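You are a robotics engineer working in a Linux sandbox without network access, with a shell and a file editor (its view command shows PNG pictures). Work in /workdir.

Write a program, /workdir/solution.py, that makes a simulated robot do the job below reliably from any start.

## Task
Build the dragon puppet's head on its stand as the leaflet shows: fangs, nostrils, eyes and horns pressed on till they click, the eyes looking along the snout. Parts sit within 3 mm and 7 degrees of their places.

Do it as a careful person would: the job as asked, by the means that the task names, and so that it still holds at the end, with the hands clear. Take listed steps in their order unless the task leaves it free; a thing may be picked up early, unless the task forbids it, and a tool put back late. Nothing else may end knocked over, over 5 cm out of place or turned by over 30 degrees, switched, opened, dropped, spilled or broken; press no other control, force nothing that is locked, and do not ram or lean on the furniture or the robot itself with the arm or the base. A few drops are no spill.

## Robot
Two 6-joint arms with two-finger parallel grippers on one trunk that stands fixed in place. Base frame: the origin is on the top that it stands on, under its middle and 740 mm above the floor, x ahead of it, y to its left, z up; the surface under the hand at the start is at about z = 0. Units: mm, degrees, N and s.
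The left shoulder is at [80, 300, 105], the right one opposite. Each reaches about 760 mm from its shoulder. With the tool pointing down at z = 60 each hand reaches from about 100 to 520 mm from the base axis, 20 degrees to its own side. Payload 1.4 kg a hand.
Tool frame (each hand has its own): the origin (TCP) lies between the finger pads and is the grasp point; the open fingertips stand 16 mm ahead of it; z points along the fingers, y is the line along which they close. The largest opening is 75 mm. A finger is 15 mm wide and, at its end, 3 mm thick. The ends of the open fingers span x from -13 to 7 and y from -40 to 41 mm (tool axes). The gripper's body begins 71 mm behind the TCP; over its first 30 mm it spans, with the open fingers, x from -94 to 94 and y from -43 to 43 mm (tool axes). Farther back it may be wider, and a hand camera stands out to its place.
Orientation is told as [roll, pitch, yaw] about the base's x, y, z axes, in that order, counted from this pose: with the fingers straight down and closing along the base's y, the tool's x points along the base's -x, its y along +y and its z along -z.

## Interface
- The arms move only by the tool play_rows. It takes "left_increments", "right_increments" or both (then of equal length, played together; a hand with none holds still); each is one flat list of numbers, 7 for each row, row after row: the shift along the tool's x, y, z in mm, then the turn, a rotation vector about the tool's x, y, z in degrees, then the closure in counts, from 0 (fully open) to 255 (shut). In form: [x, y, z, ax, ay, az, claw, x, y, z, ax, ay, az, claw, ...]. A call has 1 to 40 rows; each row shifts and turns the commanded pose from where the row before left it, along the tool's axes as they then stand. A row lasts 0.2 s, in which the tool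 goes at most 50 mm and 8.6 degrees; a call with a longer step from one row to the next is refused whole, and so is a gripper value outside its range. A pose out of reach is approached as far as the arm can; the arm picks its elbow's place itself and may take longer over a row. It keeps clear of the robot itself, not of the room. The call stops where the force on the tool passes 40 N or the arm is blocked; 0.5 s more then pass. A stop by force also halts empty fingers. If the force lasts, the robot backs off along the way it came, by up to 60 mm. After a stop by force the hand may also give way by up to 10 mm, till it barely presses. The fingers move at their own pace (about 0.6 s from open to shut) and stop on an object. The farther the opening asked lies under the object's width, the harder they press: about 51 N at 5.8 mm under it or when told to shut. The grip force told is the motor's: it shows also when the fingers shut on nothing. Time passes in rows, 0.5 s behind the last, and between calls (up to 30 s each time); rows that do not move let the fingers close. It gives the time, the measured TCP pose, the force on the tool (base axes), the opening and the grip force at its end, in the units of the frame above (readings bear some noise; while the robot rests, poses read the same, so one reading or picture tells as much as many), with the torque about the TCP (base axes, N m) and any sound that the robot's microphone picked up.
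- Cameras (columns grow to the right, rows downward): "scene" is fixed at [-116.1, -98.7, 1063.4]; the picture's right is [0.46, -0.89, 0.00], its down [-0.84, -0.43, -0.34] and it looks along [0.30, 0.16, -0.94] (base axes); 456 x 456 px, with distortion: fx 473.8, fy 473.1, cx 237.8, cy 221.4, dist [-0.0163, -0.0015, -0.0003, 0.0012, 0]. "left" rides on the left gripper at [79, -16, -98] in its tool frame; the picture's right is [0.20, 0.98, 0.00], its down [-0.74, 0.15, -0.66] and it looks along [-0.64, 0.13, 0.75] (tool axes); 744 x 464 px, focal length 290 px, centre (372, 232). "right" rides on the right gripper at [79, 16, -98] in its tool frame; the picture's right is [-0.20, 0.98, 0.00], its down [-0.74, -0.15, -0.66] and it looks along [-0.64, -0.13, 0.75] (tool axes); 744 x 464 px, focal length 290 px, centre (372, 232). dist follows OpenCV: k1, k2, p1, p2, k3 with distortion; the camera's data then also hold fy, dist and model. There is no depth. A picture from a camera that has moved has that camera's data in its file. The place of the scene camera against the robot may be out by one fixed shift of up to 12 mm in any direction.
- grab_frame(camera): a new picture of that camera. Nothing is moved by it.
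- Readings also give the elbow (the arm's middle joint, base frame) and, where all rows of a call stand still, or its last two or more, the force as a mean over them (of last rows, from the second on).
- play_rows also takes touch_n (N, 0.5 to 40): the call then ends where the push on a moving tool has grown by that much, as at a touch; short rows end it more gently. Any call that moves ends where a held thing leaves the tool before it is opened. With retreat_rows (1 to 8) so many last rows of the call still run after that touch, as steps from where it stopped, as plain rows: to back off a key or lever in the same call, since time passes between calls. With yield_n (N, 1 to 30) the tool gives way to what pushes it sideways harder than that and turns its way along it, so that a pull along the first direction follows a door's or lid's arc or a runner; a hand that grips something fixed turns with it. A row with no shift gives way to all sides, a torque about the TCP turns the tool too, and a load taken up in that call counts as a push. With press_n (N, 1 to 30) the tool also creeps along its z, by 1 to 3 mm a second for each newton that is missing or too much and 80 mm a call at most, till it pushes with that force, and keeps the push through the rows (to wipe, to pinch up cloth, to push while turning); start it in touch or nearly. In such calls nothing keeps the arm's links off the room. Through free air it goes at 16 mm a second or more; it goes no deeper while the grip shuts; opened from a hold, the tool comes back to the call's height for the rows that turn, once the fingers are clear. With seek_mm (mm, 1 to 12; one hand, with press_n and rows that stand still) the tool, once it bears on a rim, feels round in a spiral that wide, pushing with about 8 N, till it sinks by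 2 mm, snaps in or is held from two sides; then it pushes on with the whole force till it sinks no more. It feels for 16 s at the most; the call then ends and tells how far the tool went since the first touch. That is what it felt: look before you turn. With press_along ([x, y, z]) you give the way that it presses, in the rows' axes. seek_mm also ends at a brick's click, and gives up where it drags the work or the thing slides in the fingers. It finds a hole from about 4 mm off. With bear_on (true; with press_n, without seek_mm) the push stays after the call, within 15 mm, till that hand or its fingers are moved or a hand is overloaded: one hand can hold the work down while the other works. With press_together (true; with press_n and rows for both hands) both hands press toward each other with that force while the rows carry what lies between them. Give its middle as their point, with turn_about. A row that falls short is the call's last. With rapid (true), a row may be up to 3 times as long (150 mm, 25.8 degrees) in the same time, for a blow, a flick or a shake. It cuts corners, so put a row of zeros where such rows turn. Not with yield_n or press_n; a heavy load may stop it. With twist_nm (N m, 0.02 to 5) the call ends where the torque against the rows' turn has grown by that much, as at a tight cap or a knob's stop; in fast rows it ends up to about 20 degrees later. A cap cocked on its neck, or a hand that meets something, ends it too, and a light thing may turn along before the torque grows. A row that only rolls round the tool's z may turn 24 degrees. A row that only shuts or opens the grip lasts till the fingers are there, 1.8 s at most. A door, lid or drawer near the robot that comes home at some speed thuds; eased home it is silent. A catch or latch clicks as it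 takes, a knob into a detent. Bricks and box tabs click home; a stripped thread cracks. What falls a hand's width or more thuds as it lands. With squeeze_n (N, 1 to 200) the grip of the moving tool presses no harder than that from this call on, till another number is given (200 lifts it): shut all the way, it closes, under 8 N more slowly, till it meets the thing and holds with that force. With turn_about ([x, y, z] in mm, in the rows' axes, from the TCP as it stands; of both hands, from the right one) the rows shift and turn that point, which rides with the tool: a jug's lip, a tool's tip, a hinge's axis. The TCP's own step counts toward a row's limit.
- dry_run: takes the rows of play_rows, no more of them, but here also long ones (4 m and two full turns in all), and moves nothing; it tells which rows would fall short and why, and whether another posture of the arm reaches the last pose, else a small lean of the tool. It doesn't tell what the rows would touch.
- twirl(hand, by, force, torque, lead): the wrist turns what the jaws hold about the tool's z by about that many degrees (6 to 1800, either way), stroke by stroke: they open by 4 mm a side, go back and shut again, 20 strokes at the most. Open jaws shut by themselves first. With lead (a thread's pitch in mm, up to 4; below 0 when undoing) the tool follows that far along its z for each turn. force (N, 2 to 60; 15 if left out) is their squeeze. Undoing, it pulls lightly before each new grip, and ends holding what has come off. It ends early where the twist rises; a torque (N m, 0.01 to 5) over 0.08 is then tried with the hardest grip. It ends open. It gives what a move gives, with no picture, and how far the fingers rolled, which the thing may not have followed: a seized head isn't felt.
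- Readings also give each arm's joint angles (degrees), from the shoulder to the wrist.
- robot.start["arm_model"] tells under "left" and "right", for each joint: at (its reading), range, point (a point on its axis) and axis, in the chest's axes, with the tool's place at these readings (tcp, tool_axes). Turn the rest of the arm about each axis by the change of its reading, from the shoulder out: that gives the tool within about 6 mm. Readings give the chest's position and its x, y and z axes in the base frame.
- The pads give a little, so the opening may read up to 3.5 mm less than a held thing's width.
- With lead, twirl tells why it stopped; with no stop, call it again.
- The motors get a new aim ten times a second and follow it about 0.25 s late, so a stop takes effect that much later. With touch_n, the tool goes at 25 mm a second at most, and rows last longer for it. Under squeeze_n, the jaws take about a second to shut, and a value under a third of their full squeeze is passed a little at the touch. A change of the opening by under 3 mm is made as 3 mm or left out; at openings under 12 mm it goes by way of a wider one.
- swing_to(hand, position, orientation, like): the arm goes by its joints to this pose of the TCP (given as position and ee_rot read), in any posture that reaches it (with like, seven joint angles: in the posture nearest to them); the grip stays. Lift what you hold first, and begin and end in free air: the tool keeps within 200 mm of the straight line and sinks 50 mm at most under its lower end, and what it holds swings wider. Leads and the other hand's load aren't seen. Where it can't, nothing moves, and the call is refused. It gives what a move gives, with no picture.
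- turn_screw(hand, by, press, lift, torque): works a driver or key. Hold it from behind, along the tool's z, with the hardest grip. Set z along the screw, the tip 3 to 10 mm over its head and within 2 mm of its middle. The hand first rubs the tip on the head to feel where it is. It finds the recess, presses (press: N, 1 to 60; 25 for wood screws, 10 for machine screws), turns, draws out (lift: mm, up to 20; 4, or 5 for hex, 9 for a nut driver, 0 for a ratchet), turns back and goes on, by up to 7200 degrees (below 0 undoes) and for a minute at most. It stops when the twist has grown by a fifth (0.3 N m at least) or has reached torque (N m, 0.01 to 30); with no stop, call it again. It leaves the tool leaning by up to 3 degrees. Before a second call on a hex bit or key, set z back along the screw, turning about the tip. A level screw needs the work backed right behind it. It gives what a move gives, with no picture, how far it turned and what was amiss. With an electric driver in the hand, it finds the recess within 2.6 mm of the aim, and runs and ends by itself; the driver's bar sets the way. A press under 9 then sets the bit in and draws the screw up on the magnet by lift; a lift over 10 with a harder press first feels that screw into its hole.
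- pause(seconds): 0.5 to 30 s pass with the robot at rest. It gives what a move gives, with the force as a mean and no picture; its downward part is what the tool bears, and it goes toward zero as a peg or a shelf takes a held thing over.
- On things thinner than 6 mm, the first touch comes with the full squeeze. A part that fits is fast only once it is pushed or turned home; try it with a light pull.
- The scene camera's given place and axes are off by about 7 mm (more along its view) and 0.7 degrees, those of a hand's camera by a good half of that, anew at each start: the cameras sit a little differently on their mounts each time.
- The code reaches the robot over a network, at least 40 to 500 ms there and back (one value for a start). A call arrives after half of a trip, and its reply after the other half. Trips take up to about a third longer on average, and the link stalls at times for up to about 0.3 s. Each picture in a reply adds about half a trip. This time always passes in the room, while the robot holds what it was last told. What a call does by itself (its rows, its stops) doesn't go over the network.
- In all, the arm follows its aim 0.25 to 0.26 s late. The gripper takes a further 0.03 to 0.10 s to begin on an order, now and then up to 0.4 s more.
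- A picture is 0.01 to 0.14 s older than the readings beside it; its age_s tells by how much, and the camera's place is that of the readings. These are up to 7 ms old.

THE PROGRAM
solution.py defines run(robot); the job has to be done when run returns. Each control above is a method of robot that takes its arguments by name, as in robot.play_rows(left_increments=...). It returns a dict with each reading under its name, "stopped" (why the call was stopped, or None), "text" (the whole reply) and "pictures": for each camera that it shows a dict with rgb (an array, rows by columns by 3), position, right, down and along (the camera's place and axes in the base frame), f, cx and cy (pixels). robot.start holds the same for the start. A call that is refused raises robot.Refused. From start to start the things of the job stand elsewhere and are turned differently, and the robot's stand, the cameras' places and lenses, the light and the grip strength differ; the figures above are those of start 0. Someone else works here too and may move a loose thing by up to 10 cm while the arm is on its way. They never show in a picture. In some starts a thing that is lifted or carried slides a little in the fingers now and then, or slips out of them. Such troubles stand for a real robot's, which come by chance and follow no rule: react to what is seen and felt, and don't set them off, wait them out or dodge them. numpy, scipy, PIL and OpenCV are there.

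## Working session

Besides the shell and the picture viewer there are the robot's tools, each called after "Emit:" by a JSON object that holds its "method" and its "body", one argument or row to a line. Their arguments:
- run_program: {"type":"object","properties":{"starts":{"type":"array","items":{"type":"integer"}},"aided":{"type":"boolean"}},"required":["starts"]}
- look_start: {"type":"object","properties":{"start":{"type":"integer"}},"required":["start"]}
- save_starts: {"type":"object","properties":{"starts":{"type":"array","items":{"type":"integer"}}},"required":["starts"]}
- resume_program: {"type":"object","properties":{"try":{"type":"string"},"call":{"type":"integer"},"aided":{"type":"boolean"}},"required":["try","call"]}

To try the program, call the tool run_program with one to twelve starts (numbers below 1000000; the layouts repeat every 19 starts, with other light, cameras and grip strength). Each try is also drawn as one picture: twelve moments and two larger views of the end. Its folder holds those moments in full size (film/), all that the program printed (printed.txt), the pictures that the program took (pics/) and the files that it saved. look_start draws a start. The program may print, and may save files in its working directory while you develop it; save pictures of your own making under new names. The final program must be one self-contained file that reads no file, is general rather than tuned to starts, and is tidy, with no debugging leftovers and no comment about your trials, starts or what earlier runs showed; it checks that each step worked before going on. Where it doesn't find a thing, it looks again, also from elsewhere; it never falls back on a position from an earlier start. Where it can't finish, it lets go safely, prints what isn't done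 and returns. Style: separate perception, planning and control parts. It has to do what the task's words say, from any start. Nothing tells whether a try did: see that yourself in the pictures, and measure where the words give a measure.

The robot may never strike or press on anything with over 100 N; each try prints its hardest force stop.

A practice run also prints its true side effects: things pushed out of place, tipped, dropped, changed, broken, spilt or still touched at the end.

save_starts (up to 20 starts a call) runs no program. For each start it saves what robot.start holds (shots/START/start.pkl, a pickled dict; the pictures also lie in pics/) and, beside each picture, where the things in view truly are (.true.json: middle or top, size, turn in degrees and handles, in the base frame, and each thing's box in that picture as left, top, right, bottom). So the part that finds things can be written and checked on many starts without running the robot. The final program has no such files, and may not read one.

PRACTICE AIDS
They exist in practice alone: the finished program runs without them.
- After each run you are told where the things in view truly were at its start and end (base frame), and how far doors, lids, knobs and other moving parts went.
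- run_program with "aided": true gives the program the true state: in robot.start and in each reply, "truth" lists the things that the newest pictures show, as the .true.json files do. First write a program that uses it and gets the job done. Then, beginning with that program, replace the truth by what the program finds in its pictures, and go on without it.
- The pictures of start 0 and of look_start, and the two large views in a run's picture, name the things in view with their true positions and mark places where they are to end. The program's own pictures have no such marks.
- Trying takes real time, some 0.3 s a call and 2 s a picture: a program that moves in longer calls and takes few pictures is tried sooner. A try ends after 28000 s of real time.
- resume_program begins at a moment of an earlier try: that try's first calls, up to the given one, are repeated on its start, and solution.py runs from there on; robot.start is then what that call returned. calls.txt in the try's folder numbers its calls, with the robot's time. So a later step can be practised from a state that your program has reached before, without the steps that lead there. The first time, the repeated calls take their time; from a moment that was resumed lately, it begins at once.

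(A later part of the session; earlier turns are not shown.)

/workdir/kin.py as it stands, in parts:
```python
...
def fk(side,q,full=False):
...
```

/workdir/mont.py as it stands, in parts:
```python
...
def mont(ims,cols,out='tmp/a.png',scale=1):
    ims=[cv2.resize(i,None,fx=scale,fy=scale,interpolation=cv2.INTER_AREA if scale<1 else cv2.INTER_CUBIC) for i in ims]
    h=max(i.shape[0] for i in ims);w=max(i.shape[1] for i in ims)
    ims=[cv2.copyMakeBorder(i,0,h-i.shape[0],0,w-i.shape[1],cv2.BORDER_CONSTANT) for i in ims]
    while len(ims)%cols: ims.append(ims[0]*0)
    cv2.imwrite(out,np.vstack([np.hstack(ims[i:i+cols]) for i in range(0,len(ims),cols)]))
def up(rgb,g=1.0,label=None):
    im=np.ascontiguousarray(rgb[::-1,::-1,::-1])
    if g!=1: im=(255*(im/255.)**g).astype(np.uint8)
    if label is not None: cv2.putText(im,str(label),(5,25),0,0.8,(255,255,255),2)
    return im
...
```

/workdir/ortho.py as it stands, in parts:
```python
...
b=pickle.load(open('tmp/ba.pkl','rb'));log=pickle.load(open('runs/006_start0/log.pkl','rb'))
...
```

View /workdir/tmp/a.png

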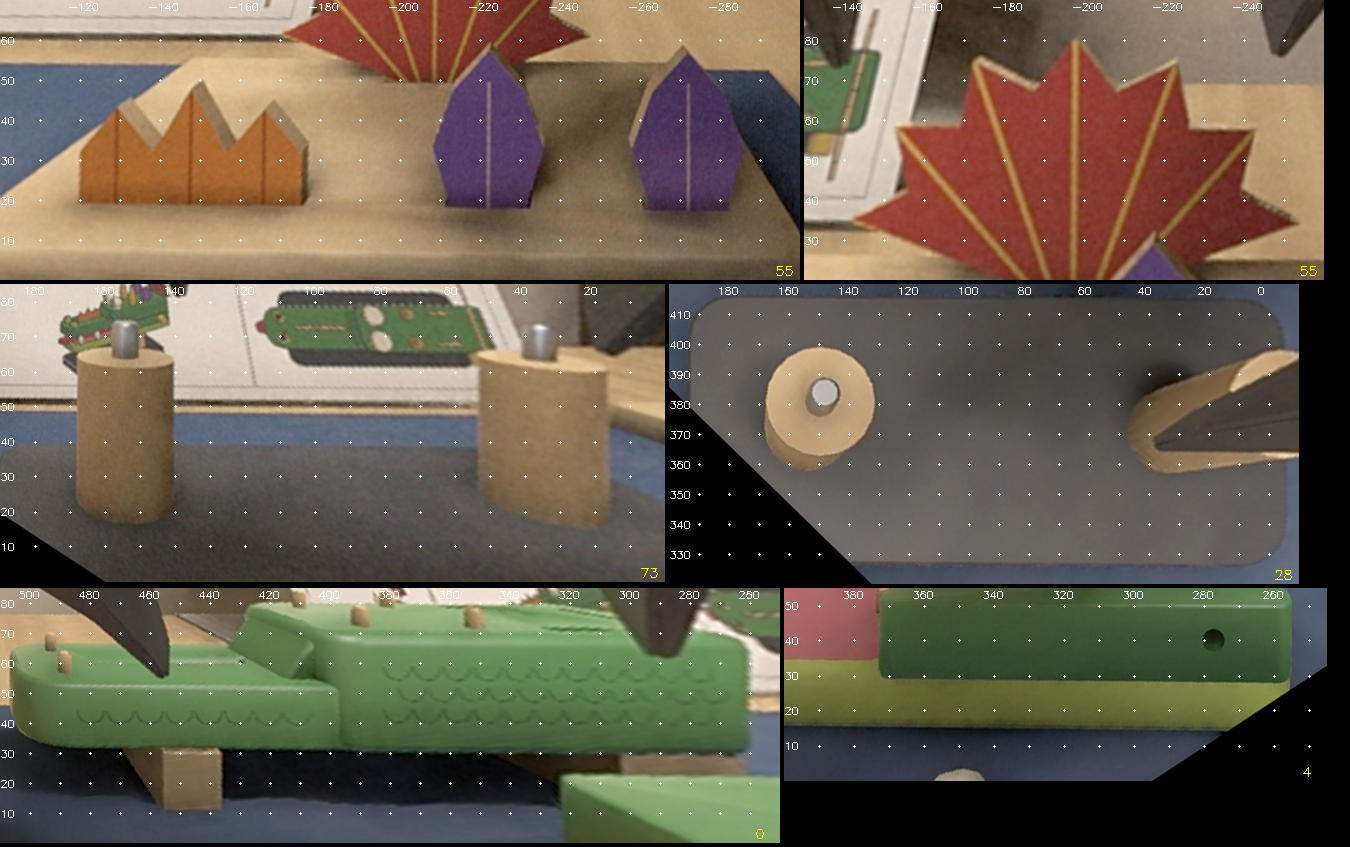

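```bash
cd /workdir; mkdir -p src; cat > src/a_geometry.py <<'E'
"""Builds the dragon puppet's head on its stand with two arms.

Parts of the program, in order: geometry and kinematics, the kit's shapes,
perception, planning, control, and the job itself. Units are mm, degrees, N.
"""
import itertools
import math
import time

import cv2
import numpy as np
from scipy.optimize import least_squares
from scipy.spatial import ConvexHull
from scipy.spatial.transform import Rotation

# ======================================================================
# Geometry and kinematics
# ======================================================================

X, Y, Z = np.eye(3)
SIDES = ("left", "right")
SIGN = {"left": 1, "right": -1}
OTHER = {"left": "right", "right": "left"}
TOOL_DOWN = np.diag([-1.0, 1.0, -1.0])

ARM_BASE = np.array([60.0, 300.0, 105.0])
SHOULDER, UPPER_ARM, FOREARM, WRIST, HAND, TCP_OFFSET = 20.0, 264.0, 252.25, 74.0, 166.3, 44.0
ELBOW_BEND = 13.77
JOINT_LOW = np.array([-100.0, -88.0, 24.0, -88.0, 2.0, -118.0])
JOINT_HIGH = np.array([100.0, 118.0, 175.0, 88.0, 178.0, 118.0])


class Trouble(Exception):
    """A step did not come off and has to be tried anew or given up."""


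def unit(v):
    v = np.asarray(v, float)
    return v / np.maximum(np.linalg.norm(v, axis=-1, keepdims=True), 1e-12)


def norm(v):
    return np.linalg.norm(v, axis=-1)


def turn(vector):
    """Rotation matrix of a rotation vector in degrees."""
    return cv2.Rodrigues(np.radians(np.asarray(vector, float)))[0]


def turn_vector(rotation):
    return Rotation.from_matrix(rotation[..., :3, :3]).as_rotvec(degrees=True)


def angle_between(a, b):
    return math.degrees(math.acos(np.clip(unit(a) @ unit(b), -1, 1)))


def turn_onto(a, b):
    """Smallest rotation that takes direction a to direction b."""
    axis = np.cross(a, b)
    if norm(axis) < 1e-9:
        axis = np.cross(a, X if abs(unit(a)[0]) < 0.9 else Y)
    return turn(unit(axis) * angle_between(a, b))


def pose(rotation=None, position=(0, 0, 0)):
    out = np.eye(4)
    if rotation is not None:
        out[:3, :3] = rotation
    out[:3, 3] = position
    return out


def shifted(frame, shift):
    return pose(frame[:3, :3], frame[:3, 3] + shift)


def turned_about(frame, rotation, point):
    return pose(rotation @ frame[:3, :3], point + rotation @ (frame[:3, 3] - point))


def inverse(frame):
    return pose(frame[:3, :3].T, -frame[:3, :3].T @ frame[:3, 3])


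def apply(frame, points):
    return np.asarray(points, float) @ frame[:3, :3].T + frame[:3, 3]


def blend(a, b, share):
    rotation = a[:3, :3] @ turn(turn_vector(a[:3, :3].T @ b[:3, :3]) * share)
    return pose(rotation, a[:3, 3] + (b[:3, 3] - a[:3, 3]) * share)


def gap(a, b):
    """Distance and angle between two poses."""
    return norm(a[:3, 3] - b[:3, 3]), norm(turn_vector(a[:3, :3].T @ b[:3, :3]))


def arm_base(side):
    return ARM_BASE * [1, SIGN[side], 1]


def forward(side, joints):
    """Tool poses, and points and axes of the six joints, for joint angles of shape (..., 6)."""
    s = SIGN[side]
    q = np.radians(joints)[..., None]
    heading = -s * q[..., 0, :]
    out = np.cos(heading) * X + np.sin(heading) * Y
    across = np.cos(heading) * Y - np.sin(heading) * X

    def leaning(angle):
        return np.sin(angle) * out + np.cos(angle) * Z

    pitch = q[..., 1, :] + q[..., 2, :] + q[..., 3, :]
    base = arm_base(side) + 0 * out
    shoulder = base + SHOULDER * out
    elbow = shoulder + UPPER_ARM * leaning(q[..., 1, :])
    wrist = elbow + FOREARM * leaning(q[..., 1, :] + q[..., 2, :] - math.radians(ELBOW_BEND))
    hand = wrist + WRIST * leaning(pitch)
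    swing, roll = s * (q[..., 4, :] - math.pi / 2), -s * q[..., 5, :]
    hinge = leaning(pitch + math.pi / 2)
    z = np.cos(swing) * leaning(pitch) + np.sin(swing) * across
    sideways = np.cos(swing) * across - np.sin(swing) * leaning(pitch)
    x = np.cos(roll) * hinge + np.sin(roll) * sideways
    y = np.cos(roll) * sideways - np.sin(roll) * hinge
    tool = np.zeros(out.shape[:-1] + (4, 4))
    tool[..., :3, :] = np.stack([x, y, z, hand + HAND * z + TCP_OFFSET * x], -1)
    tool[..., 3, 3] = 1
    points = np.stack([base, shoulder, elbow, wrist, hand, hand], -2)
    axes = np.stack([-s * Z + 0 * out, across, across, across, -s * hinge, -s * z], -2)
    return tool, points, axes


def backward(side, tool):
    """Joint angles for tool poses of shape (..., 4, 4); out of reach, the elbow comes out straight."""
    s = SIGN[side]
    x, z = tool[..., :3, 0], tool[..., :3, 2]
    hand = tool[..., :3, 3] - HAND * z - TCP_OFFSET * x - arm_base(side)
    heading = np.arctan2(hand[..., 1], hand[..., 0])
    cos, sin = np.cos(heading), np.sin(heading)
    z_out, z_across = z[..., 0] * cos + z[..., 1] * sin, z[..., 1] * cos - z[..., 0] * sin
    x_out, x_across = x[..., 0] * cos + x[..., 1] * sin, x[..., 1] * cos - x[..., 0] * sin
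    swing = np.arcsin(np.clip(z_across, -1, 1))
    pitch = np.arctan2(z_out, z[..., 2]) % (2 * math.pi)
    x_along = x_out * np.sin(pitch) + x[..., 2] * np.cos(pitch)
    roll = np.arctan2(np.cos(swing) * x_across - np.sin(swing) * x_along,
                      x_out * np.cos(pitch) - x[..., 2] * np.sin(pitch))
    reach = np.hypot(hand[..., 0], hand[..., 1]) - SHOULDER - WRIST * np.sin(pitch)
    height = hand[..., 2] - WRIST * np.cos(pitch)
    bend = np.arccos(np.clip((reach ** 2 + height ** 2 - UPPER_ARM ** 2 - FOREARM ** 2)
                             / (2 * UPPER_ARM * FOREARM), -1, 1))
    shoulder = np.arctan2(reach, height) - np.arctan2(FOREARM * np.sin(bend), UPPER_ARM + FOREARM * np.cos(bend))
    elbow = bend + math.radians(ELBOW_BEND)
    return np.degrees(np.stack([-s * heading, shoulder, elbow, pitch - shoulder - elbow,
                                math.pi / 2 + s * swing, -s * roll], -1))


def joint_margin(joints):
    return np.minimum(joints - JOINT_LOW, JOINT_HIGH - joints).min(-1)


def joint_torques(side, joints, point, force):
    """Torques (N m) that a force at a point of the tool puts on the joints."""
    _, points, axes = forward(side, joints)
    lever = np.asarray(point)[..., None, :] - points
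    return (np.cross(lever, np.asarray(force)[..., None, :]) * axes).sum(-1) / 1000


def weight_torques(side, joints):
    """Torques (N m) of the arm's own weight."""
    tool, points, axes = forward(side, joints)
    _, shoulder, elbow, wrist, hand, _ = np.moveaxis(points, -2, 0)
    camera = tool[..., :3, 3] + tool[..., :3, :3] @ [79.0, 0.0, -98.0]
    masses = ((1.0, (shoulder + 2 * elbow) / 3, 2), (1.0, (elbow + 2 * wrist) / 3, 3), (0.4, hand, 4),
              (0.7, hand + 70 * tool[..., :3, 2], 6), (0.08, camera, 6))
    total = 0
    for mass, centre, joints_before in masses:
        torque = (np.cross(centre[..., None, :] - points, -Z) * axes).sum(-1)
        total = total + mass * 9.81e-3 * torque * (np.arange(6) < joints_before)
    return total
E
cat > src/b_solids.py <<'E'


# ======================================================================
# The kit's shapes
# ======================================================================

class Hull:
    """A convex piece of a thing. Its outline is looked for in pictures if it has a paint."""

    def __init__(self, points, paint=None):
        points = np.asarray(points, float)
        hull = ConvexHull(points)
        self.paint = paint
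        self.points = points[hull.vertices]
        self.centre = (self.points.min(0) + self.points.max(0)) / 2
        self.inside = self.points.mean(0)
        self.radius = norm(self.points - self.centre).max()
        self.planes = np.unique(hull.equations.round(4), axis=0)
        face, corner = np.nonzero(hull.neighbors > np.arange(len(hull.neighbors))[:, None])
        first, second = hull.equations[face], hull.equations[hull.neighbors[face, corner]]
        real = (first[:, :3] * second[:, :3]).sum(1) < 1 - 1e-7
        self.faces = first[real], second[real]
        self.ends = tuple(points[hull.simplices[face, (corner + k) % 3]][real] for k in (1, 2))

    def outline(self, eye):
        """The edges that bound the piece as seen from eye, each with a point on its inner side."""
        first, second = (plane[:, :3] @ eye + plane[:, 3] > 0 for plane in self.faces)
        start, end = (points[first != second] for points in self.ends)
        return start, end, np.broadcast_to(self.inside, start.shape)

    def blocks(self, eye, points):
        """Whether the piece lies between eye and each of the points."""
        at_eye = self.planes[:, :3] @ eye + self.planes[:, 3]
        at_point = points @ self.planes[:, :3].T + self.planes[:, 3]
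        crossing = at_eye / np.where(np.abs(at_eye - at_point) < 1e-9, 1e-9, at_eye - at_point)
        enter = np.where(at_eye > 0, np.where(at_point < at_eye, crossing, np.inf), 0).max(1)
        leave = np.where((at_eye <= 0) & (at_point > 0), crossing, 1).min(1)
        return enter < leave


class Mark:
    """A line on a flat face, with the given paint on its left as seen from outside."""

    def __init__(self, points, facing, paint, closed=True):
        points = np.asarray(points, float)
        self.paint = paint
        self.facing = unit(facing)
        self.start, self.end = points, np.roll(points, -1, 0)
        if not closed:
            self.start, self.end = self.start[:-1], self.end[:-1]
        self.inside = self.start + unit(np.cross(self.facing, self.end - self.start))

    def outline(self, eye):
        seen = unit(eye - self.start) @ self.facing > 0.17
        return self.start[seen], self.end[seen], self.inside[seen]


def rounded(x0, x1, half_width, back, front=None, inset=0.0):
    """Counter-clockwise outline of a rectangle with rounded corners at its back (x0) and front (x1)."""
    front = back if front is None else front
    out = []
    for quarter, (radius, sx, sy) in enumerate(((front, 1, 1), (back, -1, 1), (back, -1, -1), (front, 1, -1))):
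        r = max(radius - inset, 0.05)
        centre = np.array([(x1 if sx > 0 else x0) - sx * (inset + r), sy * (half_width - inset - r)])
        angles = np.radians(90 * quarter + np.linspace(0, 90, 8 if radius > 8 else 4))
        out.append(centre + r * np.c_[np.cos(angles), np.sin(angles)])
    return np.vstack(out)


def rectangle(x0, x1, y0, y1):
    return np.array([(x0, y0), (x1, y0), (x1, y1), (x0, y1)], float)


def circle(radius, x=0.0, y=0.0, count=28):
    angles = np.arange(count) * 2 * math.pi / count
    return radius * (1 + 3.3 / count ** 2) * np.c_[np.cos(angles), np.sin(angles)] + [x, y]


def level(outline, z):
    return np.c_[outline, np.full(len(outline), z)]


def block(x0, x1, y0, y1, z0, z1):
    return np.array(list(itertools.product((x0, x1), (y0, y1), (z0, z1))), float)


def slab(x0, x1, half_width, z0, z1, back, front, below, above):
    """Points of a rounded slab whose lower and upper edges have the given fillets."""
    rings = []
    for angle in np.radians([0, 30, 60, 90]):
        rise, inset = 1 - math.sin(angle), 1 - math.cos(angle)
        rings.append(level(rounded(x0, x1, half_width, back, front, below * inset), z0 + below * rise))
        rings.append(level(rounded(x0, x1, half_width, back, front, above * inset), z1 - above * rise))
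    return np.vstack(rings)


def lathe(profile, x=0.0, y=0.0, count=28):
    """Points of a turned piece, from (radius, height) pairs."""
    return np.vstack([level(circle(r, x, y, count), z) for r, z in profile])


def facing_mark(outline, centre, facing, paint):
    """A mark whose flat outline is laid on the face through centre."""
    return Mark(level(outline, 0.0) @ turn_onto(Z, np.asarray(facing, float)).T + centre, facing, paint)


class Shape:
    """Convex pieces and marks in a thing's own axes."""

    def __init__(self, hulls, marks=()):
        self.hulls, self.marks = list(hulls), list(marks)
        self.points = np.vstack([hull.points for hull in self.hulls])
        self.low, self.high = self.points.min(0), self.points.max(0)
        self.centre = (self.low + self.high) / 2
        self.radius = norm(self.points - self.centre).max()
E
python3 - <<'E'
exec(open('/workdir/src/a_geometry.py').read())
import kin
for side in SIDES:
    q=np.array([20,10,80,50,60,40.]); T,P,A=forward(side,q); p,R=kin.fk(side,q); print(np.abs(T-pose(R,p)).max(),np.abs(backward(side,T)-q).max())
    for k in range(6):
        T2=forward(side,q+np.eye(6)[k]*.01)[0]; w=turn_vector(T2[:3,:3]@T[:3,:3].T)/.01; v=(T2-T)[:3,3]/np.radians(.01)
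        assert np.abs(w-A[k]).max()<1e-3 and np.abs(v-np.cross(A[k],T[:3,3]-P[k])).max()<.1,k
    print(weight_torques(side,np.array([q,q])).round(2))
E
python3 - <<'E'
from mont import *
from ortho import *
def crop(i,T,r,s=300):
    p,R=b['P'][i];c=(np.array(T)-p)@R; d=c/np.linalg.norm(c); 
    w=R@d; rt=np.cross(w,[0,0,1.]);rt/=np.linalg.norm(rt);dn=np.cross(w,rt)
    U,V=np.meshgrid(np.linspace(-r,r,s),np.linspace(-r,r,s));Xx=np.array(T)+U[...,None]*rt+V[...,None]*dn
    c=(Xx-p)@R;uv=(289.6*c[...,:2]/c[...,2:]+[371.5,231.5]).astype(np.float32)
    im=cv2.remap(log[i]['pic']['rgb'][:,:,::-1],uv[...,0],uv[...,1],cv2.INTER_CUBIC); im=(255*(im/255.)**.7).astype(np.uint8)
    cv2.putText(im,f'{i} r{r} el{np.degrees(np.arcsin(-w[2])):.0f}',(3,12),0,.4,(255,255,255)); return im
mont([crop(4,(298,338,15),20),crop(6,(208,295,15),20),crop(16,(515,383,6),20),crop(68,(338,-268,22),20),crop(49,(338,-268,22),20),crop(65,(328,-162,15),20),crop(65,(215,-215,16),35),crop(62,(295,-100,15),20),crop(57,(328,-61,15),35),crop(29,(198,429,14),70)],5)
E
```

```text
1.1102230246251565e-16 2.1316282072803006e-14
[[ 0.    6.49  5.21  0.77  0.25 -0.07]
 [ 0.    6.49  5.21  0.77  0.25 -0.07]]
1.1102230246251565e-16 2.1316282072803006e-14
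[[ 0.    6.49  5.21  0.77  0.25 -0.07]
 [ 0.    6.49  5.21  0.77  0.25 -0.07]]
```

View /workdir/tmp/a.png

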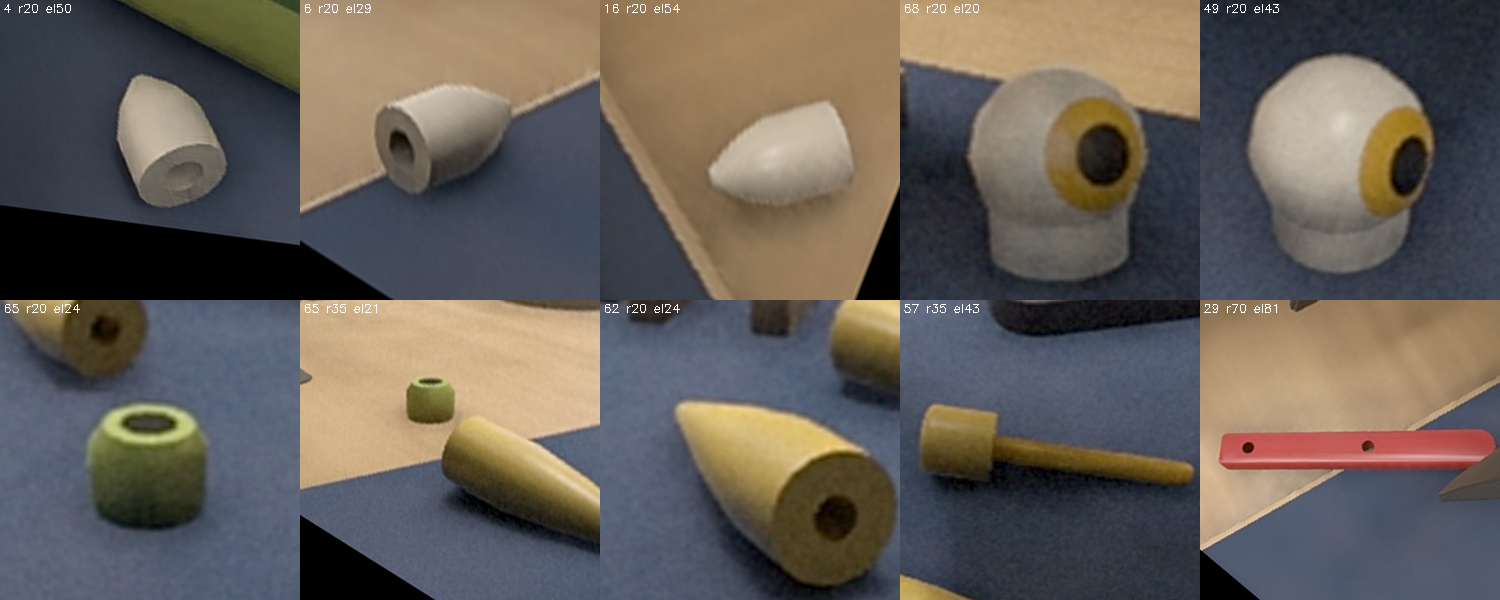

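```bash
cd /workdir; python3 - <<'E'
import pickle,numpy as np,cv2
np.set_printoptions(suppress=True,linewidth=200,precision=2)
def st(im):
    im=cv2.GaussianBlur(im.astype(np.float32),(0,0),1.5).reshape(-1,3)+4; a=np.log(im[:,0]/im[:,1]);b=np.log(im[:,2]/im[:,1]);l=im.mean(1)
    out=[]
    for m in((a<0)&(b>0.08)&(l>25),(a>.12)&(a<.45)&(b<-.28)&(b>-.7)&(l>80),(a<-.2)&(b<-.25)):
        out+=[np.median(a[m]),np.median(b[m]),np.median(l[m])] if m.sum()>200 else [np.nan]*3
    return np.array(out)
R={c:np.array([st(pickle.load(open(f'shots/{s}/start.pkl','rb'))['pictures'][c]['rgb']) for s in range(19)]) for c in('left','right','scene')}
for c in R: print(c,'\n',np.nanmean(R[c],0),'\n',np.nanstd(R[c],0),'\n',np.nanmin(R[c],0),'\n',np.nanmax(R[c],0))
print(np.c_[R['left'][:,[0,1,3,4]],R['right'][:,[0,1,3,4]]][:8])
log=pickle.load(open('runs/006_start0/log.pkl','rb'))
for sl in(log[:40],log[45:80]):
    A=np.array([st(l['pic']['rgb']) for l in sl]);print(np.nanmean(A,0),np.nanstd(A,0))
E
```

```text
left 
 [ -0.17   0.24  64.55   0.24  -0.43 125.88  -0.41  -0.62  80.88] 
 [ 0.05  0.04  7.92  0.04  0.04 12.12  0.05  0.04 12.01] 
 [ -0.32   0.18  51.18   0.13  -0.48 104.48  -0.55  -0.69  59.63] 
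 [ -0.1    0.35  79.16   0.28  -0.33 152.56  -0.33  -0.47 107.66]
right 
 [ -0.16   0.26  80.81   0.22  -0.41 123.56  -0.34  -0.52  77.81] 
 [ 0.04  0.04 10.02  0.03  0.03 18.68  0.04  0.03  8.69] 
 [-0.24  0.15 67.78  0.15 -0.48 98.3  -0.4  -0.59 66.35] 
 [ -0.1    0.31 101.27   0.29  -0.36 176.2   -0.28  -0.46  97.66]
scene 
 [ -0.15   0.25  64.3    0.22  -0.38 125.95  -0.37  -0.57  63.06] 
 [ 0.03  0.03  8.82  0.03  0.02 11.76  0.04  0.06 15.24] 
 [ -0.21   0.18  49.41   0.16  -0.43 102.8   -0.45  -0.65  44.65] 
 [ -0.08   0.31  86.01   0.27  -0.34 150.2   -0.28  -0.46  97.59]
[[-0.14  0.23  0.27 -0.44 -0.14  0.26  0.25 -0.4 ]
 [-0.1   0.18  0.28 -0.48 -0.1   0.21  0.29 -0.47]
 [-0.14  0.22  0.26 -0.46 -0.14  0.26  0.23 -0.39]
 [-0.2   0.25  0.21 -0.42 -0.21  0.28  0.19 -0.39]
 [-0.16  0.2   0.22 -0.46 -0.13  0.15  0.22 -0.48]
 [-0.32  0.35  0.13 -0.33 -0.18  0.29  0.21 -0.38]
 [-0.17  0.27  0.25 -0.42 -0.16  0.27  0.23 -0.39]
 [-0.15  0.24  0.24 -0.42 -0.18  0.29  0.2  -0.37]]
[ -0.13   0.23  59.85   0.26  -0.42 126.18  -0.35  -0.59  65.17] [ 0.01  0.01 11.01  0.02  0.02 13.79  0.03  0.04 13.76]
[ -0.14   0.25  64.58   0.24  -0.39 129.67  -0.32  -0.54  63.5 ] [ 0.01  0.01 10.29  0.01  0.02 19.79  0.03  0.03  7.88]
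```

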